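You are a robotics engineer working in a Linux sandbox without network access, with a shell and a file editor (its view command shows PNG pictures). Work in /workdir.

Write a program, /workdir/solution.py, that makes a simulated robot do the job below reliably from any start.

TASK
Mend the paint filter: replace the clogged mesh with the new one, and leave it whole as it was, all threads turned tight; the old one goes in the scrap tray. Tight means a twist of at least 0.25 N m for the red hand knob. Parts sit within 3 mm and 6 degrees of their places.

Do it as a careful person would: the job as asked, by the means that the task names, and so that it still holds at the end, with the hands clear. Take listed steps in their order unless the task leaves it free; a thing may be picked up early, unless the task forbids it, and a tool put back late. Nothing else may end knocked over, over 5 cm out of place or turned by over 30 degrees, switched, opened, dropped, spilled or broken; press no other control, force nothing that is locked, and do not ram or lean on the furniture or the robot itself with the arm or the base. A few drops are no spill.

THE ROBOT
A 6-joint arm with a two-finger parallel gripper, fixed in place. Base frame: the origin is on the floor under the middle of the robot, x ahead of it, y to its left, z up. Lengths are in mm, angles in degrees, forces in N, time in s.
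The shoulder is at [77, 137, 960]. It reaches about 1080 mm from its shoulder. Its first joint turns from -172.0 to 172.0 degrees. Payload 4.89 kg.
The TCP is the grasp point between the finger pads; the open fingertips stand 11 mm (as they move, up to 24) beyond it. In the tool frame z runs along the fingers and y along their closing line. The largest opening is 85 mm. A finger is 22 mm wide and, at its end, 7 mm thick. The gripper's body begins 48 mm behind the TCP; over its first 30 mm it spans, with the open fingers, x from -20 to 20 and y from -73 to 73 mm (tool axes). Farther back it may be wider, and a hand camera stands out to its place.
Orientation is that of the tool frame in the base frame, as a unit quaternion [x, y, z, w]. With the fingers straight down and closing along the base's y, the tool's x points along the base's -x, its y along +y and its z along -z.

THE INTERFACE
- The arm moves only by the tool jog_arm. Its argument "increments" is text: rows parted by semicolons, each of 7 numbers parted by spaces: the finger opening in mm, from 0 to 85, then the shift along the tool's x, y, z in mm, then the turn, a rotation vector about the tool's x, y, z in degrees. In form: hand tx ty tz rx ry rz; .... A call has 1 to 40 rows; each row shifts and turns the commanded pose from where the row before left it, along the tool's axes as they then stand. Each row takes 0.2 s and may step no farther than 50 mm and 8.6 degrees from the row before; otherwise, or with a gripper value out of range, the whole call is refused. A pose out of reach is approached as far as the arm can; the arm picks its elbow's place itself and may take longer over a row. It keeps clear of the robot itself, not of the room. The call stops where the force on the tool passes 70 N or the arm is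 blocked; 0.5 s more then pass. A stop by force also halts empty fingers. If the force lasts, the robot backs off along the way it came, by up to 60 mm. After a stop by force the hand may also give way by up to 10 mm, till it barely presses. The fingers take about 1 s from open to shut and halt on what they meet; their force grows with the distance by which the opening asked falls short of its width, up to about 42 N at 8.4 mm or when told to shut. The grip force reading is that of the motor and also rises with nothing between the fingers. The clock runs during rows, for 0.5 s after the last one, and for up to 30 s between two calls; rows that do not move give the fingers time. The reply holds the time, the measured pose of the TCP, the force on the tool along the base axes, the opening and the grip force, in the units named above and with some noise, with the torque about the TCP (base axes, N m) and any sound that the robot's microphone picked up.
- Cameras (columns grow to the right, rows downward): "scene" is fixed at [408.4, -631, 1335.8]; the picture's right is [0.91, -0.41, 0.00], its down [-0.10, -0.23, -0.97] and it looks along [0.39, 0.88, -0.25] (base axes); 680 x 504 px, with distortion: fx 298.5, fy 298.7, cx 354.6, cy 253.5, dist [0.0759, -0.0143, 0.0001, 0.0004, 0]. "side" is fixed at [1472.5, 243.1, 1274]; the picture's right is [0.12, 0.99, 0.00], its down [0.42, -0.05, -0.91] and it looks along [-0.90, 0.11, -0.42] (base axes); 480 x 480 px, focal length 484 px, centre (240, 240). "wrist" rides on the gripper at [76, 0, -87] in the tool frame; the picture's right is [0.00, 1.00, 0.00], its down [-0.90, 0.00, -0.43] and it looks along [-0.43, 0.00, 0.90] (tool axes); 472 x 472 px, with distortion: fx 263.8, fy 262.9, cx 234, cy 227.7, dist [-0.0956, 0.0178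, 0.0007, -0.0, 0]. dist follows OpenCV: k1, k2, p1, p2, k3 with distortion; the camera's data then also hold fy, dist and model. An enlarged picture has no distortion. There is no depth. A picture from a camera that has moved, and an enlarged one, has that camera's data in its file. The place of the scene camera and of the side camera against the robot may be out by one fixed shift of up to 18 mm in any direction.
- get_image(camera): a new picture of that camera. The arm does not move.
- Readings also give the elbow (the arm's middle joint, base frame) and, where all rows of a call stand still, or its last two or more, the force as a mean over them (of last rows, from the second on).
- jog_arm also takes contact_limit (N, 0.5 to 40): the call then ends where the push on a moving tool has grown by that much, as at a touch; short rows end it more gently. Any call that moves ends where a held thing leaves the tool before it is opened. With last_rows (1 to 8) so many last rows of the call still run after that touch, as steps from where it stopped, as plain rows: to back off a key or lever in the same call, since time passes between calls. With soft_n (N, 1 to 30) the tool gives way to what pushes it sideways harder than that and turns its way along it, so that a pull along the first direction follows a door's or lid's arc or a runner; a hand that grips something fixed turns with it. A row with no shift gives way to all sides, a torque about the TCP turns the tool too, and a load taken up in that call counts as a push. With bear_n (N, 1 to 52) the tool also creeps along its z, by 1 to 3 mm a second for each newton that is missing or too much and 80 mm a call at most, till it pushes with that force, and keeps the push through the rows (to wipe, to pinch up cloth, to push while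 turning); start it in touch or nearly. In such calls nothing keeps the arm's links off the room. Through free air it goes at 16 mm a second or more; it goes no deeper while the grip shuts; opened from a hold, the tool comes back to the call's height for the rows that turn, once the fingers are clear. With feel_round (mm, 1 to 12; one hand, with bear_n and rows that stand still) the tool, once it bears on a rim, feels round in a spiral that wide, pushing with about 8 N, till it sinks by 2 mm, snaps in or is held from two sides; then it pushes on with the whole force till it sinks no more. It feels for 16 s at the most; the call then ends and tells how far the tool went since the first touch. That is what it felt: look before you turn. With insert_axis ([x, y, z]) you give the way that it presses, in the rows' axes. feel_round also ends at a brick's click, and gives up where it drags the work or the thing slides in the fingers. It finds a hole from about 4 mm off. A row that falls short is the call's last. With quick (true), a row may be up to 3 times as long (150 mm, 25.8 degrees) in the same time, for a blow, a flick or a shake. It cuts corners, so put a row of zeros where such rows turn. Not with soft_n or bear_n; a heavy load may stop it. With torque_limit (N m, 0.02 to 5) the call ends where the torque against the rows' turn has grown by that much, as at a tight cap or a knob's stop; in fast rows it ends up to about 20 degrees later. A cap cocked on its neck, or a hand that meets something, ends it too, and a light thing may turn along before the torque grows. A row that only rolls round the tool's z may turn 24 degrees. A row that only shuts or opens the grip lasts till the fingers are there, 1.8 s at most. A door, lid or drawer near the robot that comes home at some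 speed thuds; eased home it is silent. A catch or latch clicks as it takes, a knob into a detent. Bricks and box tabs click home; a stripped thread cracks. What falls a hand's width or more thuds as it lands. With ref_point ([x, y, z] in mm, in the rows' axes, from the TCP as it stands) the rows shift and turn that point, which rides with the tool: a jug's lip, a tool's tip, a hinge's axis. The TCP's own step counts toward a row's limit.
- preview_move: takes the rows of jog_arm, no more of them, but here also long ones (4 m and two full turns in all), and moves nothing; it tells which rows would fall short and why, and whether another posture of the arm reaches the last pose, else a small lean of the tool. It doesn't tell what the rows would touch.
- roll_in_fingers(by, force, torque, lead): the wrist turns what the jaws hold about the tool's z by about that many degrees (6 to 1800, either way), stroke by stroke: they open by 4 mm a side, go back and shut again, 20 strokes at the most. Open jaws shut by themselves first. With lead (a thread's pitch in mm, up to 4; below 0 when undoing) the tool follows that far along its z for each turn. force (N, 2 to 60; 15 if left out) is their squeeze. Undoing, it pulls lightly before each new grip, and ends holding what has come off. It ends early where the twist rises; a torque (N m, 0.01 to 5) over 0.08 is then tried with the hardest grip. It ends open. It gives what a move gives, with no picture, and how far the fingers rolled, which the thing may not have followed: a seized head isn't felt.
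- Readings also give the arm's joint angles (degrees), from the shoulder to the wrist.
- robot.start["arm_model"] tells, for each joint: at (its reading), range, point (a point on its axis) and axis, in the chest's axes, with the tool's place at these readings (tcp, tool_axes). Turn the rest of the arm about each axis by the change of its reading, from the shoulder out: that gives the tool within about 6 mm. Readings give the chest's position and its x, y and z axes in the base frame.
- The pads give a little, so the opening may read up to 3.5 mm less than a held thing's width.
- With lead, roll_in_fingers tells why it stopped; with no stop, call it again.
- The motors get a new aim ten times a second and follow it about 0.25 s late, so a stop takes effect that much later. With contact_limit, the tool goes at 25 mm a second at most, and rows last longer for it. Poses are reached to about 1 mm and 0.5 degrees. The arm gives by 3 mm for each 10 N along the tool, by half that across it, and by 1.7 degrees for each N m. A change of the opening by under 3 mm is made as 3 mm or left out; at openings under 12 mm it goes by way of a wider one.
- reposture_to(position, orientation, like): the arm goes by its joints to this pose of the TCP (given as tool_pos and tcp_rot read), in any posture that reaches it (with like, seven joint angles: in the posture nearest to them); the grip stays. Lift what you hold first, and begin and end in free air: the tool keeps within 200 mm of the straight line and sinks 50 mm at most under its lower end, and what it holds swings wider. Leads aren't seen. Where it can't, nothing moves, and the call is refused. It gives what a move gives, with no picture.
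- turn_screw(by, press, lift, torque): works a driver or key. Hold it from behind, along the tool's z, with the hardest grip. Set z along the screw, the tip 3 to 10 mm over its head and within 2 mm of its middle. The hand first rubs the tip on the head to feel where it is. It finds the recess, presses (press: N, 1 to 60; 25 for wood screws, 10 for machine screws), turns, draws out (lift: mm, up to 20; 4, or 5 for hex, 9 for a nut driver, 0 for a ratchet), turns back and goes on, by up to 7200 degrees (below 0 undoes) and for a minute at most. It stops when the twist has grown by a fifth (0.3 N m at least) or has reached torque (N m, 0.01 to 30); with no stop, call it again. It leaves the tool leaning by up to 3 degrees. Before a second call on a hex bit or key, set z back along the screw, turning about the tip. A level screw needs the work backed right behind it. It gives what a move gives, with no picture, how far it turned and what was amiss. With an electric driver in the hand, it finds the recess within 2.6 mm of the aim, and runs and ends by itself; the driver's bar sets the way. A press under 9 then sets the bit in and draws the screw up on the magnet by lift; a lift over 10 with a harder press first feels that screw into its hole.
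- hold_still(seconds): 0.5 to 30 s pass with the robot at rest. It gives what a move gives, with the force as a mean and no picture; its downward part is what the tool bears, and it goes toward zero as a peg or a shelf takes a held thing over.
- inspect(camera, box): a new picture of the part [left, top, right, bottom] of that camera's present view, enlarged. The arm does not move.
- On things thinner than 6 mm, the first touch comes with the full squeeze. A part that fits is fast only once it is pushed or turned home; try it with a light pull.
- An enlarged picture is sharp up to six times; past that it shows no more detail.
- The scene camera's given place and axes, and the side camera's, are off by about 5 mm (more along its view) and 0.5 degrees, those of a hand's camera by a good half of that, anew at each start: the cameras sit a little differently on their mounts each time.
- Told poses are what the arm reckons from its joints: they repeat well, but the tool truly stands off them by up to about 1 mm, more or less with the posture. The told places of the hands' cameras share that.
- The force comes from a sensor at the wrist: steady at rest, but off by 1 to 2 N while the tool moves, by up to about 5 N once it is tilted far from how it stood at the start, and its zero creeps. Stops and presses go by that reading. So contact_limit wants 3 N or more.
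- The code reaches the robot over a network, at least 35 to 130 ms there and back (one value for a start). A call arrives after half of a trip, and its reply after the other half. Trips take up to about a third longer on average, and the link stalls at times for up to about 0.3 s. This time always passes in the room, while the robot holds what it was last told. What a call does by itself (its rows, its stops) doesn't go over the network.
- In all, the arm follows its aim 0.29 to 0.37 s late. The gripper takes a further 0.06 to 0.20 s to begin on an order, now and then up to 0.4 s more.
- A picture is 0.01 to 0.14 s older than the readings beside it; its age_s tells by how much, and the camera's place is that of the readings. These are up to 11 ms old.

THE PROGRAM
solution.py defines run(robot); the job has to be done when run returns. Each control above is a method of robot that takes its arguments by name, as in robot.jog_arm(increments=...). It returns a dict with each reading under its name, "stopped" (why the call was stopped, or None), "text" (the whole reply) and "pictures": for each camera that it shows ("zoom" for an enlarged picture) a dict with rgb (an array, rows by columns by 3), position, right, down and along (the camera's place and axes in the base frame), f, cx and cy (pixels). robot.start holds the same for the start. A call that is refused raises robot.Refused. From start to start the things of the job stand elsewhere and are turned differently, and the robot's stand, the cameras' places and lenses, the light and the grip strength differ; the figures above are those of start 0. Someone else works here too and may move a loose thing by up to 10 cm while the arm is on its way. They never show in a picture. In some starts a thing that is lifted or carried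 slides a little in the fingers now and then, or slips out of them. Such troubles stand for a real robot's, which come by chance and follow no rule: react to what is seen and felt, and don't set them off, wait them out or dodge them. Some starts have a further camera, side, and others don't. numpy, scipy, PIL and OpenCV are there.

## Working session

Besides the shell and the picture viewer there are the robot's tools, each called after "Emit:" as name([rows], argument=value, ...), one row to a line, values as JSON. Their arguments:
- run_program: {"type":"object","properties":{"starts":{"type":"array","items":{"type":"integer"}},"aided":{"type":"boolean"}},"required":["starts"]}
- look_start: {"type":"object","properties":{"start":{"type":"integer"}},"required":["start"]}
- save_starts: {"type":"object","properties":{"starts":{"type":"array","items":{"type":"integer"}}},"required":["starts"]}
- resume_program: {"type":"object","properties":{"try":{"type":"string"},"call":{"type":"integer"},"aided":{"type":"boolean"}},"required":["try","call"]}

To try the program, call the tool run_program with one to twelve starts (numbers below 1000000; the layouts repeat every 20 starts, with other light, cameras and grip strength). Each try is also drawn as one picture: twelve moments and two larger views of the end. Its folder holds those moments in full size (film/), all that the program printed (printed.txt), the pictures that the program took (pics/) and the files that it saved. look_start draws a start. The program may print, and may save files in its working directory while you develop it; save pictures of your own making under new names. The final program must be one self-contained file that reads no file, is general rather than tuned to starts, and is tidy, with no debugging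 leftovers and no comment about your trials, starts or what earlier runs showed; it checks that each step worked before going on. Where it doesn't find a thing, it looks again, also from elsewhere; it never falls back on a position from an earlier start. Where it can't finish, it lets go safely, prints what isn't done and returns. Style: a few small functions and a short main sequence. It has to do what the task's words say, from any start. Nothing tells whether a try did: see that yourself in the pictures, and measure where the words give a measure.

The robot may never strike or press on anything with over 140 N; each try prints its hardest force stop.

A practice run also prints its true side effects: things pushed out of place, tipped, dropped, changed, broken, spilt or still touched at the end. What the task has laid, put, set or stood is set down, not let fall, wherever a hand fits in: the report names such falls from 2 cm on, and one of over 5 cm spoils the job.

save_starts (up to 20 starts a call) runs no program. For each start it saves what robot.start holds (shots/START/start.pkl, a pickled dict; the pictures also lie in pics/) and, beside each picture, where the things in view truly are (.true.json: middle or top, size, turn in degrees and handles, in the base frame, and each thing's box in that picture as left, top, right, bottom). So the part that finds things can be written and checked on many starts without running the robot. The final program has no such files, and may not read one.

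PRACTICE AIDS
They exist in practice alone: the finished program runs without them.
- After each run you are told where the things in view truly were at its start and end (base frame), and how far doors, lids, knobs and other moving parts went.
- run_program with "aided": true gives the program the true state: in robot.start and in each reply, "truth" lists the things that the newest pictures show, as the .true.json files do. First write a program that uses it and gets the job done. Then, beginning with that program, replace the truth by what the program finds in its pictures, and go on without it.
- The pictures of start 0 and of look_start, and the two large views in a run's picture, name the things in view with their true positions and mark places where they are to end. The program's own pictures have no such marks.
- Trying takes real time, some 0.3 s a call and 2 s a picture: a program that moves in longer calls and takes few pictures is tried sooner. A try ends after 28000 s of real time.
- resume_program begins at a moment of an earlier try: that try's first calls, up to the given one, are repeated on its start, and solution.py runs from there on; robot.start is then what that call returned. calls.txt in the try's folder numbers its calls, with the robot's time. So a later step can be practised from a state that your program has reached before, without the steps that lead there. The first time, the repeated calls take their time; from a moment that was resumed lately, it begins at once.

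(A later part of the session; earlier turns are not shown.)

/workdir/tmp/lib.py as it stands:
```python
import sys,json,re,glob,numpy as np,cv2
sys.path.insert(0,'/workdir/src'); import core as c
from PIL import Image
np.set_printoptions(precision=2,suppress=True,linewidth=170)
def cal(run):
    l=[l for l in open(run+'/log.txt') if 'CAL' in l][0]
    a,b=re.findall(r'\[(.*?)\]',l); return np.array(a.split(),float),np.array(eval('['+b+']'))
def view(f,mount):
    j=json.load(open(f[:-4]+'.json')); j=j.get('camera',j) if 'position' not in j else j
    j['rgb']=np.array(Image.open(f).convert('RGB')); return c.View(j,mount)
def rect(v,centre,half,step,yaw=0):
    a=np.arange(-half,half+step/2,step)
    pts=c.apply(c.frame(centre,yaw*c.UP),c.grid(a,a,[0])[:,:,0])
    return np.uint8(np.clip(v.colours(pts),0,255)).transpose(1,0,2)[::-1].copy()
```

Emit:
run_program(starts=[0,1,2,3,5,6,7,8,9,10,11,12], aided=true)

```text
start 0: the program ran to its end; ended at 555 s after 255 calls; force stops 0; side effects: pf seal on the floor; picture: runs/024_start0/film.png
truly, at the start (base frame, mm): new mesh middle [758.0, 515.0, 760.0], turned -160.0 degrees; filter housing middle [660.0, 375.0, 804.0], turned 0.0 degrees; brass seal collar middle [660.0, 375.0, 847.0], turned 0.0 degrees; red hand knob middle [660.0, 375.0, 865.0], turned 0.0 degrees; scrap tray top [826.0, 295.0, 739.0], turned 3.0 degrees; steel upright middle [400.0, 310.0, 827.0], turned 0.0 degrees; upright socket box middle [305.0, 238.0, 790.0], turned 0.0 degrees; steel upright middle [310.0, 310.0, 827.0], turned 0.0 degrees; steel upright middle [400.0, 400.0, 827.0], turned 0.0 degrees
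truly, at the end (base frame, mm): new mesh middle [758.0, 515.0, 760.0], turned -160.0 degrees; filter housing middle [660.0, 375.0, 804.0], turned 0.0 degrees; brass seal collar middle [689.0, -852.0, 14.0], turned -111.0 degrees; red hand knob middle [524.0, 436.0, 747.0], turned -120.0 degrees; scrap tray top [826.0, 295.0, 739.0], turned 3.0 degrees; steel upright middle [400.0, 400.0, 827.0], turned 0.0 degrees; steel upright middle [400.0, 310.0, 827.0], turned 0.0 degrees; rock wool slab middle [355.0, 510.0, 826.0], turned 0.0 degrees; steel upright middle [310.0, 400.0, 827.0], turned 0.0 degrees; steel upright middle [310.0, 310.0, 827.0], turned 0.0 degrees
TEST SLIP brass collar at [ -6.  12. 200.]
Looking again: the brass collar slipped out of the fingers.
Stopped, as the brass collar is not to be found on the table. Not done: take off the brass collar; take off the housing; take off the pressure ring; scrap the clogged mesh; fit the new mesh; fit the pressure ring; fit the housing; fit the brass collar; fit the red knob; tighten the knob

start 1: the program ran to its end; ended at 949 s after 475 calls; force stops 0; side effects: none; picture: runs/024_start1/film.png
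truly, at the start (base frame, mm): new mesh middle [589.0, 519.0, 760.0], turned -92.0 degrees; filter housing middle [660.0, 375.0, 804.0], turned 0.0 degrees; brass seal collar middle [660.0, 375.0, 847.0], turned 0.0 degrees; red hand knob middle [660.0, 375.0, 865.0], turned 0.0 degrees; scrap tray top [852.0, 349.0, 739.0], turned -14.0 degrees
truly, at the end (base frame, mm): new mesh middle [660.0, 375.0, 792.0], turned -107.0 degrees; filter housing middle [660.0, 375.0, 804.0], turned 1.0 degrees; brass seal collar middle [660.0, 376.0, 847.0], turned 45.0 degrees; red hand knob middle [660.0, 375.0, 865.0], turned -154.0 degrees; clogged mesh middle [850.0, 350.0, 764.0], turned 30.0 degrees; scrap tray top [852.0, 349.0, 739.0], turned -14.0 degrees; steel upright middle [400.0, 400.0, 827.0], turned 0.0 degrees; scrap tray middle [852.0, 349.0, 750.0], turned -14.0 degrees; steel upright middle [400.0, 310.0, 827.0], turned 0.0 degrees; leaflet middle [766.0, 674.0, 868.0], turned -7.0 degrees; rock wool slab middle [355.0, 510.0, 826.0], turned 0.0 degrees; steel upright middle [310.0, 400.0, 827.0], turned 0.0 degrees; black leakage switch middle [978.0, 330.0, 772.0], turned 0.0 degrees; steel upright middle [310.0, 310.0, 827.0], turned 0.0 degrees; white blanking piece middle [965.0, 470.0, 746.0], turned 0.0 degrees; upright socket box middle [305.0, 238.0, 790.0], turned 0.0 degrees
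TEST SLIP red knob at [ 52.  72. 116.]
Looking again: the red knob slipped out of the fingers.
TEST SLIP housing at [  0.  -0. 142.]
Looking again: the housing slipped out of the fingers.
TEST SLIP housing at [135. 104.  93.]
Looking again: the housing slipped out of the fingers.

start 2: the program ran to its end; ended at 1100 s after 527 calls; force stops 0; side effects: none; picture: runs/024_start2/film.png
truly, at the start (base frame, mm): new mesh middle [585.0, 461.0, 760.0], turned 89.0 degrees; filter housing middle [710.0, 475.0, 804.0], turned 0.0 degrees; brass seal collar middle [710.0, 475.0, 847.0], turned 0.0 degrees; red hand knob middle [710.0, 475.0, 865.0], turned 0.0 degrees; scrap tray top [820.0, 616.0, 739.0], turned -3.0 degrees; steel upright middle [360.0, 410.0, 827.0], turned 0.0 degrees; steel upright middle [360.0, 500.0, 827.0], turned 0.0 degrees; steel upright middle [450.0, 410.0, 827.0], turned 0.0 degrees; steel upright middle [450.0, 500.0, 827.0], turned 0.0 degrees; rock wool slab middle [405.0, 610.0, 826.0], turned 0.0 degrees; upright socket box middle [355.0, 338.0, 790.0], turned 0.0 degrees
truly, at the end (base frame, mm): new mesh middle [711.0, 475.0, 792.0], turned -170.0 degrees; filter housing middle [710.0, 475.0, 804.0], turned -15.0 degrees; brass seal collar middle [710.0, 475.0, 847.0], turned -90.0 degrees; red hand knob middle [710.0, 475.0, 865.0], turned 28.0 degrees; clogged mesh middle [803.0, 605.0, 764.0], turned 57.0 degrees; scrap tray top [820.0, 616.0, 739.0], turned -3.0 degrees; scrap tray middle [820.0, 616.0, 750.0], turned -3.0 degrees; steel upright middle [447.0, 502.0, 827.0], turned 9.0 degrees; steel upright middle [450.0, 410.0, 827.0], turned 0.0 degrees; leaflet middle [769.0, 803.0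, 868.0], turned -1.0 degrees; rock wool slab middle [405.0, 610.0, 826.0], turned 0.0 degrees; steel upright middle [360.0, 500.0, 827.0], turned 0.0 degrees; black leakage switch middle [1028.0, 430.0, 772.0], turned 0.0 degrees; steel upright middle [360.0, 410.0, 827.0], turned 0.0 degrees; white blanking piece middle [1015.0, 570.0, 746.0], turned 0.0 degrees; upright socket box middle [355.0, 338.0, 790.0], turned 0.0 degrees
TEST SLIP red knob at [ -0.   0. 175.]
Looking again: the red knob slipped out of the fingers.
Looking again: the pressure ring is not where it was.

start 3: the program ran to its end; ended at 915 s after 397 calls; force stops 0; side effects: ws stud0 tipped; ws stud1 tipped; ws stud1 was pushed out of place; ws stud0 was pushed out of place; picture: runs/024_start3/film.png
truly, at the start (base frame, mm): new mesh middle [403.0, 711.0, 760.0], turned 132.0 degrees; filter housing middle [560.0, 525.0, 804.0], turned 0.0 degrees; brass seal collar middle [560.0, 525.0, 847.0], turned 0.0 degrees; red hand knob middle [560.0, 525.0, 865.0], turned 0.0 degrees; scrap tray top [721.0, 519.0, 739.0], turned 10.0 degrees
truly, at the end (base frame, mm): new mesh middle [403.0, 711.0, 760.0], turned 132.0 degrees; filter housing middle [560.0, 525.0, 804.0], turned 0.0 degrees; brass seal collar middle [560.0, 525.0, 847.0], turned 0.0 degrees; red hand knob middle [239.0, 612.0, 747.0], turned 107.0 degrees; scrap tray top [721.0, 519.0, 739.0], turned 10.0 degrees; steel upright middle [300.0, 550.0, 827.0], turned 0.0 degrees; steel upright middle [220.0, 409.0, 776.0], turned -62.0 degrees; steel upright middle [210.0, 550.0, 827.0], turned 0.0 degrees; upright socket box middle [215.0, 352.0, 790.0], turned 26.0 degrees; rock wool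 slab middle [246.0, 671.0, 826.0], turned 18.0 degrees; steel upright middle [112.0, 446.0, 769.0], turned -89.0 degrees; scrap tray middle [721.0, 519.0, 750.0], turned 10.0 degrees; short top track middle [-40.0, 394.0, 748.0], turned -1.0 degrees
TEST SLIP red knob at [  6.  15. 205.]
Looking again: the red knob slipped out of the fingers.
TEST SLIP red knob at [-85.  -9. 115.]
Looking again: the red knob slipped out of the fingers.
Stopped, as the red knob is not to be found on the table. Not done: take off the red knob; take off the brass collar; take off the housing; take off the pressure ring; scrap the clogged mesh; fit the new mesh; fit the pressure ring; fit the housing; fit the brass collar; fit the red knob; tighten the knob

start 5: the program ran to its end; ended at 1228 s after 612 calls; force stops 0; side effects: none; picture: runs/024_start5/film.png
truly, at the start (base frame, mm): new mesh middle [437.0, 487.0, 760.0], turned 32.0 degrees; filter housing middle [610.0, 525.0, 804.0], turned 0.0 degrees; brass seal collar middle [610.0, 525.0, 847.0], turned 0.0 degrees; red hand knob middle [610.0, 525.0, 865.0], turned 0.0 degrees; scrap tray top [789.0, 624.0, 739.0], turned -20.0 degrees; steel upright middle [350.0, 460.0, 827.0], turned 0.0 degrees
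truly, at the end (base frame, mm): new mesh middle [610.0, 525.0, 792.0], turned 161.0 degrees; filter housing middle [609.0, 525.0, 804.0], turned 105.0 degrees; brass seal collar middle [610.0, 525.0, 847.0], turned 0.0 degrees; red hand knob middle [610.0, 525.0, 865.0], turned -154.0 degrees; clogged mesh middle [800.0, 630.0, 764.0], turned 23.0 degrees; scrap tray top [789.0, 624.0, 739.0], turned -20.0 degrees; steel upright middle [350.0, 550.0, 827.0], turned 0.0 degrees; steel upright middle [350.0, 460.0, 827.0], turned 0.0 degrees; scrap tray middle [789.0, 624.0, 750.0], turned -20.0 degrees; rock wool slab middle [305.0, 660.0, 826.0], turned 0.0 degrees; steel upright middle [260.0, 550.0, 827.0], turned 0.0 degrees; black leakage switch middle [928.0, 480.0, 772.0], turned 0.0 degrees; steel upright middle [260.0, 460.0, 827.0], turned 0.0 degrees; leaflet middle [603.0, 901.0, 868.0], turned -8.0 degrees; white blanking piece middle [915.0, 620.0, 746.0], turned 0.0 degrees; upright socket box middle [255.0, 388.0, 790.0], turned 0.0 degrees
TEST SLIP pressure ring at [  3.  11. 194.]
Looking again: the pressure ring slipped out of the fingers.
TEST SLIP new mesh at [-48. -11. 185.]
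Looking again: the new mesh slipped out of the fingers.
TEST SLIP pressure ring at [  9.  25. 196.]
Looking again: the pressure ring slipped out of the fingers.

start 6: the program ran to its end; ended at 496 s after 239 calls; force stops 0; side effects: none; picture: runs/024_start6/film.png
truly, at the start (base frame, mm): new mesh middle [374.0, 420.0, 760.0], turned -30.0 degrees; filter housing middle [510.0, 525.0, 804.0], turned 0.0 degrees; brass seal collar middle [510.0, 525.0, 847.0], turned 0.0 degrees; red hand knob middle [510.0, 525.0, 865.0], turned 0.0 degrees; scrap tray top [688.0, 534.0, 739.0], turned 16.0 degrees; scrap tray middle [688.0, 534.0, 750.0], turned 16.0 degrees; steel upright middle [250.0, 460.0, 827.0], turned 0.0 degrees; black leakage switch middle [828.0, 480.0, 772.0], turned 0.0 degrees
truly, at the end (base frame, mm): new mesh middle [374.0, 420.0, 760.0], turned -30.0 degrees; white pressure ring middle [753.0, 636.0, 749.0], turned 21.0 degrees; filter housing middle [375.0, 599.0, 772.0], turned 30.0 degrees; brass seal collar middle [450.0, 630.0, 741.0], turned 30.0 degrees; red hand knob middle [557.0, 630.0, 747.0], turned -90.0 degrees; clogged mesh middle [510.0, 525.0, 792.0], turned 0.0 degrees; scrap tray top [688.0, 534.0, 739.0], turned 16.0 degrees; steel upright middle [250.0, 460.0, 827.0], turned 0.0 degrees; steel upright middle [250.0, 550.0, 827.0], turned 0.0 degrees; steel upright middle [160.0, 460.0, 827.0], turned 0.0 degrees; steel upright middle [160.0, 550.0, 827.0], turned 0.0 degrees; upright socket box middle [155.0, 388.0, 790.0], turned 0.0 degrees; rock wool slab middle [205.0, 660.0, 826.0], turned 0.0 degrees; scrap tray middle [688.0, 534.0, 750.0], turned 16.0 degrees
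TEST SLIP pressure ring at [ 72.  91. 101.]
Looking again: the pressure ring slipped out of the fingers.
Stopped, as the place for the pressure ring is out of reach. Not done: take off the pressure ring; scrap the clogged mesh; fit the new mesh; fit the pressure ring; fit the housing; fit the brass collar; fit the red knob; tighten the knob

start 7: the program ran to its end; ended at 1264 s after 600 calls; force stops 0; side effects: db blank0 was pushed out of place; picture: runs/024_start7/film.png
truly, at the start (base frame, mm): new mesh middle [674.0, 231.0, 760.0], turned 75.0 degrees; filter housing middle [660.0, 375.0, 804.0], turned 0.0 degrees; brass seal collar middle [660.0, 375.0, 847.0], turned 0.0 degrees; red hand knob middle [660.0, 375.0, 865.0], turned 0.0 degrees; scrap tray top [841.0, 302.0, 739.0], turned -21.0 degrees; steel upright middle [400.0, 310.0, 827.0], turned 0.0 degrees
truly, at the end (base frame, mm): new mesh middle [660.0, 375.0, 792.0], turned 90.0 degrees; filter housing middle [660.0, 375.0, 804.0], turned 91.0 degrees; brass seal collar middle [660.0, 375.0, 847.0], turned 0.0 degrees; red hand knob middle [660.0, 375.0, 865.0], turned 144.0 degrees; clogged mesh middle [839.0, 302.0, 764.0], turned -120.0 degrees; scrap tray top [841.0, 302.0, 739.0], turned -21.0 degrees; steel upright middle [400.0, 400.0, 827.0], turned 0.0 degrees; scrap tray middle [841.0, 302.0, 750.0], turned -21.0 degrees; steel upright middle [400.0, 310.0, 827.0], turned 0.0 degrees; rock wool slab middle [355.0, 510.0, 826.0], turned 0.0 degrees; leaflet middle [663.0, 734.0, 868.0], turned 3.0 degrees; black leakage switch middle [978.0, 330.0, 772.0], turned 0.0 degrees; steel upright middle [310.0, 400.0, 827.0], turned 0.0 degrees;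 steel upright middle [310.0, 310.0, 827.0], turned 0.0 degrees; white blanking piece middle [996.0, 463.0, 746.0], turned -61.0 degrees; upright socket box middle [305.0, 238.0, 790.0], turned 0.0 degrees
Looking again: the housing slipped out of the fingers.
TEST SLIP housing at [ 51.  28. 190.]
Looking again: the housing slipped out of the fingers.
TEST SLIP housing at [267. 106. 124.]
Looking again: the housing slipped out of the fingers.

start 8: the program ran to its end; ended at 796 s after 376 calls; force stops 0; side effects: none; picture: runs/024_start8/film.png
truly, at the start (base frame, mm): new mesh middle [486.0, 536.0, 760.0], turned 88.0 degrees; filter housing middle [510.0, 475.0, 804.0], turned 0.0 degrees; brass seal collar middle [510.0, 475.0, 847.0], turned 0.0 degrees; red hand knob middle [510.0, 475.0, 865.0], turned 0.0 degrees; scrap tray top [661.0, 392.0, 739.0], turned 21.0 degrees
truly, at the end (base frame, mm): new mesh middle [486.0, 536.0, 760.0], turned 88.0 degrees; filter housing middle [510.0, 475.0, 804.0], turned 0.0 degrees; brass seal collar middle [510.0, 475.0, 847.0], turned 0.0 degrees; red hand knob middle [631.0, 565.0, 753.0], turned 60.0 degrees; scrap tray top [661.0, 392.0, 739.0], turned 21.0 degrees; leaflet middle [610.0, 822.0, 868.0], turned 11.0 degrees; scrap tray middle [661.0, 392.0, 750.0], turned 21.0 degrees; white blanking piece middle [815.0, 570.0, 746.0], turned 0.0 degrees; steel upright middle [250.0, 500.0, 827.0], turned 0.0 degrees; rock wool slab middle [205.0, 610.0, 826.0], turned 0.0 degrees; black leakage switch middle [828.0, 430.0, 772.0], turned 0.0 degrees; steel upright middle [250.0, 410.0, 827.0], turned 0.0 degrees; surge protector base middle [898.0, 570.0, 763.0], turned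 0.0 degrees; red main switch middle [898.0, 460.0, 772.0], turned 0.0 degrees; steel upright middle [160.0, 500.0, 827.0], turned 0.0 degrees; green circuit breaker middle [957.0, 580.0, 772.0], turned 0.0 degrees
TEST SLIP red knob at [-76.  17. 126.]
Looking again: the red knob slipped out of the fingers.
Stopped, as the red knob does not get to its place. Not done: take off the red knob; take off the brass collar; take off the housing; take off the pressure ring; scrap the clogged mesh; fit the new mesh; fit the pressure ring; fit the housing; fit the brass collar; fit the red knob; tighten the knob

start 9: the program ran to its end; ended at 968 s after 476 calls; force stops 0; side effects: none; picture: runs/024_start9/film.png
truly, at the start (base frame, mm): new mesh middle [606.0, 455.0, 760.0], turned -38.0 degrees; filter housing middle [610.0, 375.0, 804.0], turned 0.0 degrees; brass seal collar middle [610.0, 375.0, 847.0], turned 0.0 degrees; red hand knob middle [610.0, 375.0, 865.0], turned 0.0 degrees; scrap tray top [803.0, 322.0, 739.0], turned 8.0 degrees; steel upright middle [350.0, 310.0, 827.0], turned 0.0 degrees; steel upright middle [350.0, 400.0, 827.0], turned 0.0 degrees; steel upright middle [260.0, 310.0, 827.0], turned 0.0 degrees; steel upright middle [260.0, 400.0, 827.0], turned 0.0 degrees; rock wool slab middle [305.0, 510.0, 826.0], turned 0.0 degrees; upright socket box middle [255.0, 238.0, 790.0], turned 0.0 degrees
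truly, at the end (base frame, mm): new mesh middle [610.0, 375.0, 792.0], turned -37.0 degrees; filter housing middle [611.0, 375.0, 804.0], turned 0.0 degrees; brass seal collar middle [611.0, 375.0, 847.0], turned 15.0 degrees; red hand knob middle [610.0, 375.0, 865.0], turned -155.0 degrees; clogged mesh middle [801.0, 322.0, 764.0], turned -60.0 degrees; scrap tray top [803.0, 322.0, 739.0], turned 8.0 degrees; steel upright middle [350.0, 400.0, 827.0], turned 0.0 degrees; scrap tray middle [803.0, 322.0, 750.0], turned 8.0 degrees; steel upright middle [350.0, 310.0, 827.0], turned 0.0 degrees; leaflet middle [650.0, 699.0, 868.0], turned 19.0 degrees; rock wool slab middle [305.0, 510.0, 826.0], turned 0.0 degrees; black leakage switch middle [928.0, 330.0, 772.0], turned 0.0 degrees; steel upright middle [260.0, 400.0, 827.0], turned 0.0 degrees; white blanking piece middle [915.0, 470.0, 746.0], turned 0.0 degrees; steel upright middle [260.0, 310.0, 827.0], turned 0.0 degrees; upright socket box middle [255.0, 238.0, 790.0], turned 0.0 degrees
TEST SLIP brass collar at [ -0.   0. 146.]
Looking again: the brass collar slipped out of the fingers.
TEST SLIP pressure ring at [ -0.   0. 139.]
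Looking again: the pressure ring slipped out of the fingers.
TEST SLIP red knob at [ 73. 106.  53.]
Looking again: the red knob slipped out of the fingers.

start 10: the program ran to its end; ended at 791 s after 384 calls; force stops 0; side effects: pf spacer on the floor; picture: runs/024_start10/film.png
truly, at the start (base frame, mm): new mesh middle [657.0, 338.0, 760.0], turned 9.0 degrees; filter housing middle [660.0, 475.0, 804.0], turned 0.0 degrees; brass seal collar middle [660.0, 475.0, 847.0], turned 0.0 degrees; red hand knob middle [660.0, 475.0, 865.0], turned 0.0 degrees; scrap tray top [731.0, 587.0, 739.0], turned 6.0 degrees; steel upright middle [400.0, 410.0, 827.0], turned 0.0 degrees; upright socket box middle [305.0, 338.0, 790.0], turned 0.0 degrees; steel upright middle [310.0, 410.0, 827.0], turned 0.0 degrees; steel upright middle [400.0, 500.0, 827.0], turned 0.0 degrees
truly, at the end (base frame, mm): new mesh middle [660.0, 475.0, 792.0], turned 24.0 degrees; filter housing middle [524.0, 504.0, 772.0], turned 30.0 degrees; brass seal collar middle [795.0, 444.0, 741.0], turned 2.0 degrees; red hand knob middle [583.0, 581.0, 747.0], turned -120.0 degrees; clogged mesh middle [729.0, 588.0, 764.0], turned 30.0 degrees; scrap tray top [731.0, 587.0, 739.0], turned 6.0 degrees; steel upright middle [400.0, 410.0, 827.0], turned 0.0 degrees; steel upright middle [400.0, 500.0, 827.0], turned 0.0 degrees; steel upright middle [310.0, 410.0, 827.0], turned 0.0 degrees; upright socket box middle [305.0, 338.0, 790.0], turned 0.0 degrees
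TEST SLIP brass collar at [  0.   0. 194.]
Looking again: the brass collar slipped out of the fingers.
TEST SLIP pressure ring at [ 35. -34. 160.]
Looking again: the pressure ring slipped out of the fingers.
Stopped, as the pressure ring is not to be found on the table. Not done: fit the pressure ring; fit the housing; fit the brass collar; fit the red knob; tighten the knob

start 11: the program ran to its end; ended at 588 s after 288 calls; force stops 0; side effects: pf bowl on the floor; picture: runs/024_start11/film.png
truly, at the start (base frame, mm): new mesh middle [454.0, 470.0, 760.0], turned -98.0 degrees; filter housing middle [560.0, 475.0, 804.0], turned 0.0 degrees; brass seal collar middle [560.0, 475.0, 847.0], turned 0.0 degrees; red hand knob middle [560.0, 475.0, 865.0], turned 0.0 degrees; scrap tray top [742.0, 482.0, 739.0], turned 8.0 degrees
truly, at the end (base frame, mm): new mesh middle [454.0, 470.0, 760.0], turned -98.0 degrees; white pressure ring middle [560.0, 475.0, 825.0], turned 0.0 degrees; filter housing middle [762.0, 852.0, 37.0], turned 21.0 degrees; brass seal collar middle [624.0, 387.0, 741.0], turned 64.0 degrees; red hand knob middle [470.0, 385.0, 747.0], turned 90.0 degrees; clogged mesh middle [560.0, 475.0, 792.0], turned 0.0 degrees; scrap tray top [742.0, 482.0, 739.0], turned 8.0 degrees; steel upright middle [300.0, 410.0, 827.0], turned 0.0 degrees; steel upright middle [300.0, 500.0, 827.0], turned 0.0 degrees
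TEST SLIP red knob at [  1.  -0. 172.]
Looking again: the red knob slipped out of the fingers.
TEST SLIP housing at [ -7. -39. 227.]
Looking again: the housing slipped out of the fingers.
Stopped, as the housing is not to be found on the table. Not done: take off the housing; take off the pressure ring; scrap the clogged mesh; fit the new mesh; fit the pressure ring; fit the housing; fit the brass collar; fit the red knob; tighten the knob

start 12: the program ran to its end; ended at 588 s after 285 calls; force stops 0; side effects: none; picture: runs/024_start12/film.png
truly, at the start (base frame, mm): new mesh middle [505.0, 315.0, 760.0], turned 140.0 degrees; filter housing middle [510.0, 375.0, 804.0], turned 0.0 degrees; brass seal collar middle [510.0, 375.0, 847.0], turned 0.0 degrees; red hand knob middle [510.0, 375.0, 865.0], turned 0.0 degrees; scrap tray top [654.0, 445.0, 739.0], turned 32.0 degrees
truly, at the end (base frame, mm): new mesh middle [505.0, 315.0, 760.0], turned 140.0 degrees; white pressure ring middle [510.0, 375.0, 825.0], turned 0.0 degrees; filter housing middle [511.0, 381.0, 836.0], turned 3.0 degrees; brass seal collar middle [395.0, 471.0, 741.0], turned 36.0 degrees; red hand knob middle [482.0, 480.0, 747.0], turned -150.0 degrees; clogged mesh middle [510.0, 374.0, 792.0], turned -1.0 degrees; scrap tray top [654.0, 445.0, 739.0], turned 32.0 degrees; steel upright middle [250.0, 400.0, 827.0], turned 0.0 degrees; steel upright middle [250.0, 310.0, 827.0], turned 0.0 degrees; scrap tray middle [654.0, 445.0, 750.0], turned 32.0 degrees
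TEST SLIP brass collar at [-30.  23. 183.]
Looking again: the brass collar slipped out of the fingers.
TEST SLIP housing at [  6.  19. 244.]
Looking again: the housing slipped out of the fingers.
Stopped, as the housing is not to be found on the table. Not done: take off the housing; take off the pressure ring; scrap the clogged mesh; fit the new mesh; fit the pressure ring; fit the housing; fit the brass collar; fit the red knob; tighten the knob
```

```bash
cd /workdir && echo ---- 12 && sed -n '/TEST SLIP housing/,$p' runs/024_start12/log.txt | grep -E "SEE|FIT|LUMPS|##|places" | cut -c1-220 | head -30; echo ---- 6 && sed -n '/TEST SLIP/,$p' runs/024_start6/log.txt | grep -E "SEE|FIT|LUMPS|##|places|PLAN|FOUND" | cut -c1-220 | head -40
```

```text
---- 12
## TEST SLIP housing at [  6.  19. 244.]
## Looking again: the housing slipped out of the fingers.
183    SEE housing NONE [533.  438.6 962.4] off [ 5.6  8.3 12.8] tilt 2/20 az 115 yaw 0 sc 0.05 q 0.19 err [22.6 56.4 89.4]
185    SEE housing NONE [507.7 370.  826.6] off [ -3.6  -4.8 -14.2] tilt 1/20 az 42 yaw -0 sc 0.17 q 0.34 err [ -3.7 -11.4 -46.4]
187    SEE housing NONE [502.1 368.8 871.8] off [-9.3 -5.9 -1. ] tilt 3/20 az 115 yaw -0 sc 0.13 q 0.27 err [ -8.2 -13.6  -1.1]
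   places housing [(0.12, [510.0, 371.0]), (0.11, [484.0, 666.0]), (0.1, [825.0, 329.0]), (0.1, [675.0, 725.0]), (0.08, [386.0, 650.0]), (0.08, [649.0, 717.0])]
205    SEE housing NONE [510.  369.  801.5] off [-0.3 -1.7 -7.3] tilt 6/20 az -17 yaw 0 sc 0.20 q 0.27 err [ -4.8 -10.8 -71.3]
207    SEE housing NONE [474.  672.7 801.2] off [-9.9  6.8 -7.6] tilt 4/20 az 174 yaw -0 sc 0.14 q 0.23 err [-34.6 291.4 -71.7]
209    SEE housing NONE [826.5 329.  810.5] off [ 1.4 -0.1  1.7] tilt 2/20 az 115 yaw -0 sc 0.22 q 0.27 err [315.9 -52.9 -62.5]
   LUMPS [] truth [('filter housing', [511.0, 381.0, 836.0], 20), ('brass seal collar', [395.0, 471.0, 741.0], 180)]
212    FIT housing q 0.13 sc 0.17 [556.  471.6 759.8] tilt 91 az 62
215    FIT housing q 0.13 sc 0.16 [541.6 461.8 741.5] tilt 94 az 75
218    FIT housing q 0.18 sc 0.15 [502.3 450.6 758. ] tilt 89 az 131
221    FIT housing q 0.16 sc 0.15 [489.9 419.5 755.3] tilt 87 az -153
223    FIT housing q 0.18 sc 0.11 [506.9 393.9 756.7] tilt 90 az -107
226    FIT housing q 0.24 sc 0.11 [546.5 396.7 743.4] tilt 90 az -64
229    FIT housing q 0.18 sc 0.17 [568.  430.7 769.4] tilt 90 az -16
232    FIT housing q 0.15 sc 0.15 [566.2 443.4 770.8] tilt 89 az 31
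   places housing [(0.12, [824.0, 330.0]), (0.1, [514.0, 324.0]), (0.09, [872.0, 258.0]), (0.09, [666.0, 715.0]), (0.09, [891.0, 362.0]), (0.09, [511.0, 372.0])]
250    SEE housing NONE [827.2 328.9 817.5] off [ 3.1 -1.2  8.7] tilt 1/20 az 71 yaw -0 sc 0.21 q 0.26 err [316.  -52.7 -55.5]
   LUMPS [] truth [('filter housing', [511.0, 381.0, 836.0], 20), ('brass seal collar', [395.0, 471.0, 741.0], 180)]
   places housing [(0.08, [652.0, 718.0]), (0.08, [233.0, 511.0]), (0.08, [485.0, 665.0]), (0.07, [394.0, 651.0]), (0.07, [192.0, 519.0]), (0.07, [503.0, 385.0])]
   LUMPS [] truth [('filter housing', [511.0, 381.0, 836.0], 20), ('brass seal collar', [395.0, 471.0, 741.0], 180)]
   places housing [(0.12, [511.0, 371.0]), (0.09, [145.0, 245.0]), (0.08, [628.0, 404.0]), (0.07, [148.0, 112.0]), (0.06, [234.0, 372.0]), (0.06, [162.0, 281.0])]
284    SEE housing NONE [511.4 372.  815.1] off [0.1 1.2 6.3] tilt 3/20 az 151 yaw -0 sc 0.19 q 0.32 err [  2.4 -10.1 -57.9]
   LUMPS [] truth [('filter housing', [511.0, 381.0, 836.0], 20), ('brass seal collar', [395.0, 471.0, 741.0], 180)]
## Stopped, as the housing is not to be found on the table. Not done: take off the housing; take off the pressure ring; scrap the clogged mesh; fit the new mesh; fit the pressure ring; fit the housing; fit the brass coll
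---- 6
## TEST SLIP pressure ring at [ 72.  91. 101.]
## Looking again: the pressure ring slipped out of the fingers.
182    SEE pressure ring NONE [608.3 632.7 809.7] off [  0.6 -11.4   9.3] tilt 2/90 az 94 yaw 0 sc 0.09 q 0.13 err [-144.7   -3.5   52.7]
184    SEE pressure ring NONE [507.8 521.2 827.4] off [-3.7 -3.4 -5.7] tilt 3/90 az 28 yaw 0 sc 0.41 q 0.37 err [-245.6 -115.    70.4]
   places pressure ring [(0.36, [453.0, 628.0]), (0.27, [755.0, 636.0]), (0.26, [558.0, 630.0]), (0.17, [817.0, 634.0]), (0.16, [509.0, 519.0]), (0.15, [574.0, 495.0])]
202    SEE pressure ring NONE [753.1 639.  755.8] off [-2.1  2.7  4.7] tilt 21/90 az -45 yaw 3 sc 0.19 q 0.30 err [-1.8  5.  -0.7]
204    SEE pressure ring NONE [813.3 633.4 737.9] off [ -4.   -1.1 -13.2] tilt 16/90 az -44 yaw 1 sc 0.17 q 0.26 err [ 58.7  -1.1 -18.8]
   LUMPS [[755.0, 636.0]] truth [('white pressure ring', [753.0, 636.0, 749.0], 90)]
207    FIT pressure ring q 0.25 sc 0.17 [758.1 645.  742.5] tilt 90 az 94
210    FIT pressure ring q 0.85 sc 0.56 [752.  643.7 749.4] tilt 90 az 111
213    FIT pressure ring q 0.22 sc 0.24 [742.  643.4 763.1] tilt 92 az 153
216    FIT pressure ring q 0.26 sc 0.19 [748.7 630.4 749.9] tilt 93 az -150
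219    FIT pressure ring q 0.24 sc 0.27 [758.9 640.8 747.7] tilt 89 az -130
221    FIT pressure ring q 0.83 sc 0.50 [757.2 627.8 750.1] tilt 90 az -69
223    FIT pressure ring q 0.23 sc 0.19 [756.8 628.7 745.4] tilt 86 az -60
226    FIT pressure ring q 0.31 sc 0.15 [759.2 636.8 722.5] tilt 91 az 10
230    SEE pressure ring ok [751.8 643.9 749.9] off [-0.2  0.2  0.5] tilt 90/90 az 111 yaw 21 sc 0.61 q 0.85 err [1.7 0.4 1. ]
   FOUND pressure ring [240.2 119.2  14.8] tilt 90 {'new mesh': ([374.0, 420.0, 760.0], 0), 'filter housing': ([375.0, 599.0, 772.0], 0), 'brass seal collar': ([450.0, 630.0, 741.0], 0), 'red hand knob': ([557.0, 630.0, 
232    SEE red knob ok [558.7 630.  759.1] off [-0.2  0.   0.1] tilt 0/0 az -70 yaw -90 sc 0.61 q 0.91 err [1.7 0.1 0.1]
234    SEE brass collar ok [451.3 630.3 747.4] off [0.1 0.3 0.6] tilt 0/0 az 19 yaw 30 sc 0.63 q 0.90 err [1.3 0.3 0.4]
236    SEE housing ok [376.5 598.6 808.7] off [-0.5 -0.1  0.1] tilt 0/0 az 81 yaw 30 sc 0.72 q 0.91 err [ 1.5 -0.5 -0.3]
238    SEE new mesh ok [375.  419.9 785.1] off [ 0.  -0.1 -0.4] tilt 0/0 az 39 yaw 0 sc 0.59 q 0.92 err [ 1.  -0.1  0.1]
## Stopped, as the place for the pressure ring is out of reach. Not done: take off the pressure ring; scrap the clogged mesh; fit the new mesh; fit the pressure ring; fit the housing; fit the brass collar; fit the red kn
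```

```bash
cd /workdir && echo ---- 8 && sed -n '/TEST SLIP/,$p' runs/024_start8/log.txt | grep -E "SEE|FIT|LUMPS|##|places|PLAN|FOUND|stopped" | cut -c1-200 | head -70
```

```text
---- 8
## TEST SLIP red knob at [-76.  17. 126.]
## Looking again: the red knob slipped out of the fingers.
122    SEE red knob NONE [411.9 497.7 804.5] off [ 1.7 -1.9 -9.2] tilt 15/90 az 177 yaw -61 sc 0.10 q 0.16 err [ 132.9 -277.5   39.8]
124    SEE red knob NONE [527.8 483.2 894.3] off [16.3  7.3 18. ] tilt 10/90 az -146 yaw 29 sc 0.25 q 0.36 err [ 247.6 -290.6  129.5]
   places red knob [(0.13, [465.0, 483.0]), (0.13, [508.0, 479.0]), (0.12, [281.0, 779.0]), (0.1, [497.0, 537.0]), (0.09, [750.0, 410.0]), (0.09, [466.0, 461.0])]
142    SEE red knob NONE [286.5 784.2 767.4] off [5.4 4.8 9.1] tilt 9/90 az -124 yaw -24 sc 0.22 q 0.38 err [ 5.5 10.7  2.5]
   LUMPS [] truth [('red hand knob', [282.0, 775.0, 753.0], 90)]
145    FIT red knob q 0.20 sc 0.13 [425.4 512.8 755.3] tilt 92 az 87
148    FIT red knob q 0.22 sc 0.15 [409.9 498.6 758. ] tilt 49 az 100
150    FIT red knob q 0.19 sc 0.14 [397.4 496.3 760. ] tilt 39 az 178
152    FIT red knob q 0.16 sc 0.14 [395.6 494.2 758.5] tilt 46 az -154
155    FIT red knob q 0.18 sc 0.13 [403.2 480.9 765.4] tilt 59 az -95
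158    FIT red knob q 0.18 sc 0.11 [417.  497.1 731.5] tilt 87 az -84
160    FIT red knob q 0.17 sc 0.13 [436.1 494.1 768.2] tilt 55 az -15
162    FIT red knob q 0.18 sc 0.14 [432.3 509.5 766.3] tilt 37 az -6
   places red knob [(0.12, [558.0, 484.0]), (0.11, [513.0, 478.0]), (0.11, [835.0, 461.0]), (0.1, [697.0, 776.0]), (0.09, [602.0, 410.0]), (0.09, [841.0, 595.0])]
   LUMPS [] truth [('red hand knob', [282.0, 775.0, 753.0], 90)]
   places red knob [(0.13, [279.0, 779.0]), (0.1, [465.0, 482.0]), (0.1, [506.0, 477.0]), (0.09, [563.0, 490.0]), (0.09, [497.0, 530.0]), (0.09, [247.0, 768.0])]
196    SEE red knob NONE [278.3 786.9 755.6] off [-0.8  7.5 -2.7] tilt 8/90 az -156 yaw -25 sc 0.18 q 0.37 err [-2.1 12.6 -9.3]
   LUMPS [[281.0, 780.0]] truth [('red hand knob', [282.0, 775.0, 753.0], 90)]
199    FIT red knob q 0.33 sc 0.22 [287.7 797.2 767. ] tilt 51 az 45
201    FIT red knob q 0.36 sc 0.24 [297.8 771.8 763.6] tilt 89 az -5
204    FIT red knob q 0.40 sc 0.27 [280.7 785.7 727.9] tilt 87 az -29
207    FIT red knob q 0.31 sc 0.20 [277.2 779.4 745.2] tilt 89 az -102
209    FIT red knob q 0.32 sc 0.23 [271.9 770.1 772.9] tilt 49 az -125
211    FIT red knob q 0.80 sc 0.42 [273.  781.9 752.1] tilt 90 az 153
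214    FIT red knob q 0.82 sc 0.43 [273.  781.5 752.2] tilt 90 az 153
217    FIT red knob q 0.39 sc 0.22 [281.9 792.4 739.6] tilt 93 az 79
219    SEE red knob ok [273.4 781.9 751.9] off [ 0.4  0.5 -0.3] tilt 90/90 az 153 yaw 63 sc 0.47 q 0.83 err [ 2.1  1.6 -1.2]
   FOUND red knob [-238.1  306.    17.6] tilt 90 {'new mesh': ([486.0, 536.0, 760.0], 0), 'filter housing': ([510.0, 475.0, 804.0], 0), 'brass seal collar': ([510.0, 475.0, 847.0], 0), 'red hand knob'
221    SEE new mesh ok [487.2 536.7 784. ] off [-0.6  0.2 -0.3] tilt 0/0 az 124 yaw -0 sc 0.60 q 0.95 err [ 1.3  0.6 -1. ]
   PLAN red knob [281.4 777.9 769.3] roll 91 tilt 0 gap 35 inside 0
226    SEE red knob ok [272.7 781.6 752. ] off [-0.7 -0.3  0.1] tilt 90/90 az 153 yaw 63 sc 0.47 q 0.83 err [ 1.4  1.2 -1.1]
229    SEE red knob ok [272.6 781.6 752.2] off [-0.1  0.1  0.2] tilt 90/90 az 153 yaw 63 sc 0.45 q 0.80 err [ 1.3  1.3 -0.9]
232    SEE red knob ok [273.5 783.3 777.1] off [1.3 1.5 0.1] tilt 90/90 az 153 yaw 63 sc 0.41 q 0.80 err [ 1.2  0.9 -1. ]
   PLAN red knob [619.2 573.  768.2] roll 73 tilt 40 gap 32 inside 0
236    SEE red knob ok [620.4 572.9 780.4] off [-0.2  0.5 -0.1] tilt 90/90 az 150 yaw 60 sc 0.48 q 0.82 err [ 1.8  0.8 -1.6]
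238 555s take_off/park/lay_down/set_down/rise [628.4 566.  770.3] tilt 0.3 j6 65.4 F [ 0.  -0.2  0.6] T 0.02 w 40.8 stopped in row 13: the force on the tool changed by as much  
243    SEE red knob ok [621.3 571.9 752.3] off [ 0.1 -0.2 -0. ] tilt 90/90 az 150 yaw 60 sc 0.58 q 0.87 err [ 1.7  0.9 -0.7]
   PLAN red knob [623.9 570.4 768.7] roll 71 tilt 20 gap 31 inside 0
248    SEE red knob ok [621.1 572.  752.5] off [-0.2  0.1  0.2] tilt 90/90 az 150 yaw 60 sc 0.54 q 0.87 err [ 1.5  1.  -0.5]
251    SEE red knob ok [621.3 572.5 752.5] off [0.1 0.5 0.1] tilt 90/90 az 150 yaw 60 sc 0.59 q 0.88 err [ 1.7  1.5 -0.4]
254    SEE red knob ok [622.1 573.6 777.6] off [0.8 1.3 0.3] tilt 90/90 az 150 yaw 61 sc 0.50 q 0.85 err [ 1.5  0.6 -0.3]
   PLAN red knob [619.2 573.  768.2] roll 73 tilt 40 gap 32 inside 0
258    SEE red knob ok [621.1 571.5 779.6] off [-0.1 -0.1 -0.1] tilt 90/90 az 150 yaw 60 sc 0.50 q 0.86 err [ 1.5  0.5 -0.4]
260 592s take_off/park/lay_down/set_down/rise [623.3 569.  768.8] tilt 19.3 j6 70.1 F [0.  0.  0.3] T 0.02 w 40.8 stopped in row 11: the force on the tool changed by as much  
265    SEE red knob ok [621.6 571.7 752.3] off [ 0.4 -0.1 -0.2] tilt 90/90 az 150 yaw 60 sc 0.59 q 0.88 err [ 1.   0.7 -0.7]
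   PLAN red knob [624.2 570.2 768.7] roll 70 tilt 20 gap 31 inside 0
270    SEE red knob ok [621.7 571.8 752.5] off [0.1 0.1 0.2] tilt 90/90 az 150 yaw 60 sc 0.55 q 0.88 err [ 1.1  0.9 -0.5]
273    SEE red knob ok [621.2 572.  752.3] off [-0.5  0.2 -0.2] tilt 90/90 az 150 yaw 61 sc 0.58 q 0.88 err [ 0.7  1.1 -0.6]
276    SEE red knob ok [622.2 573.3 777.1] off [1.  1.2 0.3] tilt 90/90 az 150 yaw 61 sc 0.50 q 0.87 err [ 1.7  1.4 -0.8]
   PLAN red knob [619.2 573.  768.2] roll 73 tilt 40 gap 32 inside 0
280    SEE red knob ok [620.9 572.  779.6] off [ 0.1 -0.  -0.2] tilt 90/90 az 150 yaw 61 sc 0.50 q 0.87 err [ 1.3  1.  -0.3]
282 631s take_off/park/lay_down/set_down/rise [623.4 568.6 769.2] tilt 19.9 j6 70.4 F [0.1 0.5 0.2] T 0.01 w 40.8 stopped in row 12: the force on the tool changed by as much  
287    SEE red knob ok [621.3 572.  752.2] off [ 0.   0.1 -0.4] tilt 90/90 az 150 yaw 60 sc 0.60 q 0.87 err [ 1.6  0.9 -0.8]
   PLAN red knob [623.9 570.4 768.7] roll 70 tilt 20 gap 31 inside 0
292    SEE red knob ok [621.1 572.  752.4] off [-0.1  0.   0.2] tilt 90/90 az 150 yaw 60 sc 0.54 q 0.89 err [ 1.5  0.9 -0.6]
295    SEE red knob ok [621.  572.  752.4] off [-0.1  0.   0.1] tilt 90/90 az 150 yaw 61 sc 0.58 q 0.88 err [ 1.4  1.  -0.5]
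298    SEE red knob ok [622.  573.6 775.7] off [ 0.8  1.2 -1.1] tilt 93/93 az 150 yaw 66 sc 0.48 q 0.86 err [ 1.4  0.6 -0.6]
   PLAN red knob [619.2 573.  768.2] roll 73 tilt 40 gap 32 inside 0
302    SEE red knob ok [621.1 571.6 779.2] off [-0.2  0.1 -0.3] tilt 90/89 az 150 yaw 59 sc 0.47 q 0.86 err [ 1.5  1.6 -0.9]
304 670s take_off/park/lay_down/set_down/rise [624.1 568.8 770.8] tilt 16.1 j6 69.6 F [0.4 0.4 0.4] T 0.02 w 40.8 stopped in row 11: the force on the tool changed by as much  
309    SEE red knob ok [621.3 572.3 752.2] off [ 0.4 -0.2 -0.4] tilt 90/90 az 150 yaw 60 sc 0.59 q 0.87 err [ 1.7  1.2 -0.8]
   PLAN red knob [623.9 570.8 768.6] roll 71 tilt 20 gap 31 inside 0
314    SEE red knob ok [621.3 572.5 752.3] off [-0.   0.2  0.2] tilt 90/90 az 150 yaw 60 sc 0.54 q 0.87 err [ 1.7  1.5 -0.7]
317    SEE red knob ok [620.6 572.4 752.6] off [-0.7 -0.1  0.3] tilt 90/90 az 150 yaw 60 sc 0.59 q 0.89 err [ 1.   1.4 -0.3]
320    SEE red knob ok [621.6 574.1 777.5] off [1.1 1.9 0.1] tilt 90/90 az 150 yaw 61 sc 0.50 q 0.87 err [ 1.   1.1 -0.4]
   PLAN red knob [619.2 573.  768.2] roll 73 tilt 40 gap 32 inside 0
324    SEE red knob ok [621.5 571.4 779.3] off [-0.  -0.2 -0.1] tilt 90/90 az 150 yaw 60 sc 0.49 q 0.88 err [ 0.9  1.4 -0.7]
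326 708s take_off/park/lay_down/set_down/rise [624.5 568.  769.1] tilt 19.4 j6 70.3 F [0.  0.4 0.4] T -0.02 w 40.8 stopped in row 11: the force on the tool changed by as much  
```

```bash
cd /workdir && cat tmp/t14.py | head -60; echo; for d in runs/0*_start*; do [ -f $d/log.txt ] && grep -H "held thing left" $d/log.txt | sed -e 's/runs.//' -e 's/.log.txt//' | cut -c1-120; done | grep -v "^02[24]" | wc -l
```

```text
import sys; sys.path.insert(0,'tmp')
from lib import *
from core import *
class R:
    start={'chest position':[0,0,960],'tool_pos':[555,73,1070],'tcp_rot':[0,1,0,0],'wrist_torque':[0,0,0],'gripper_width':85,'stopped':None}
def job_of(run):
    k,mount=cal(run)
    job=Job.__new__(Job); job.arm=Arm(R()); job.held=None
    files=sorted(glob.glob(run+'/pics/*_wrist.png'))
    views=[v for v in (view(f,mount) for f in files) if 1150<v.eye[2]<1215]
    b=job.bench=Bench(frame(k)); b.carve(views[:8]); b.carve(views[8:])
    return job
if __name__=='__main__':
    job=job_of('runs/020_start42'); b=job.bench; arm=job.arm
    for p,x in ((HOUSING,(785,369,809)),(KNOB,(697,369,759)),(COLLAR,(636,580,747)),(RING,(885.5,397,751))): b.note(p,frame(x))
    b.poses.pop(OLD_MESH)
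    cl=b.clearance(RING)
    for pitch in range(0,37,4):
        best=[]
        for yaw in range(0,360,15):
            t=job.grasp(RING,b.poses[RING],yaw,pitch)
            u=cl(arm.underside(t)).reshape(6,7).min(1)
            best.append((round(norm(arm.wrist(nudged(t,45*UP))[2]-arm.shoulder)),yaw,round(arm.roll(t)),u.round().tolist(),arm.wrist(t)[2].round().tolist()))
        print(pitch,min(best))

35
```

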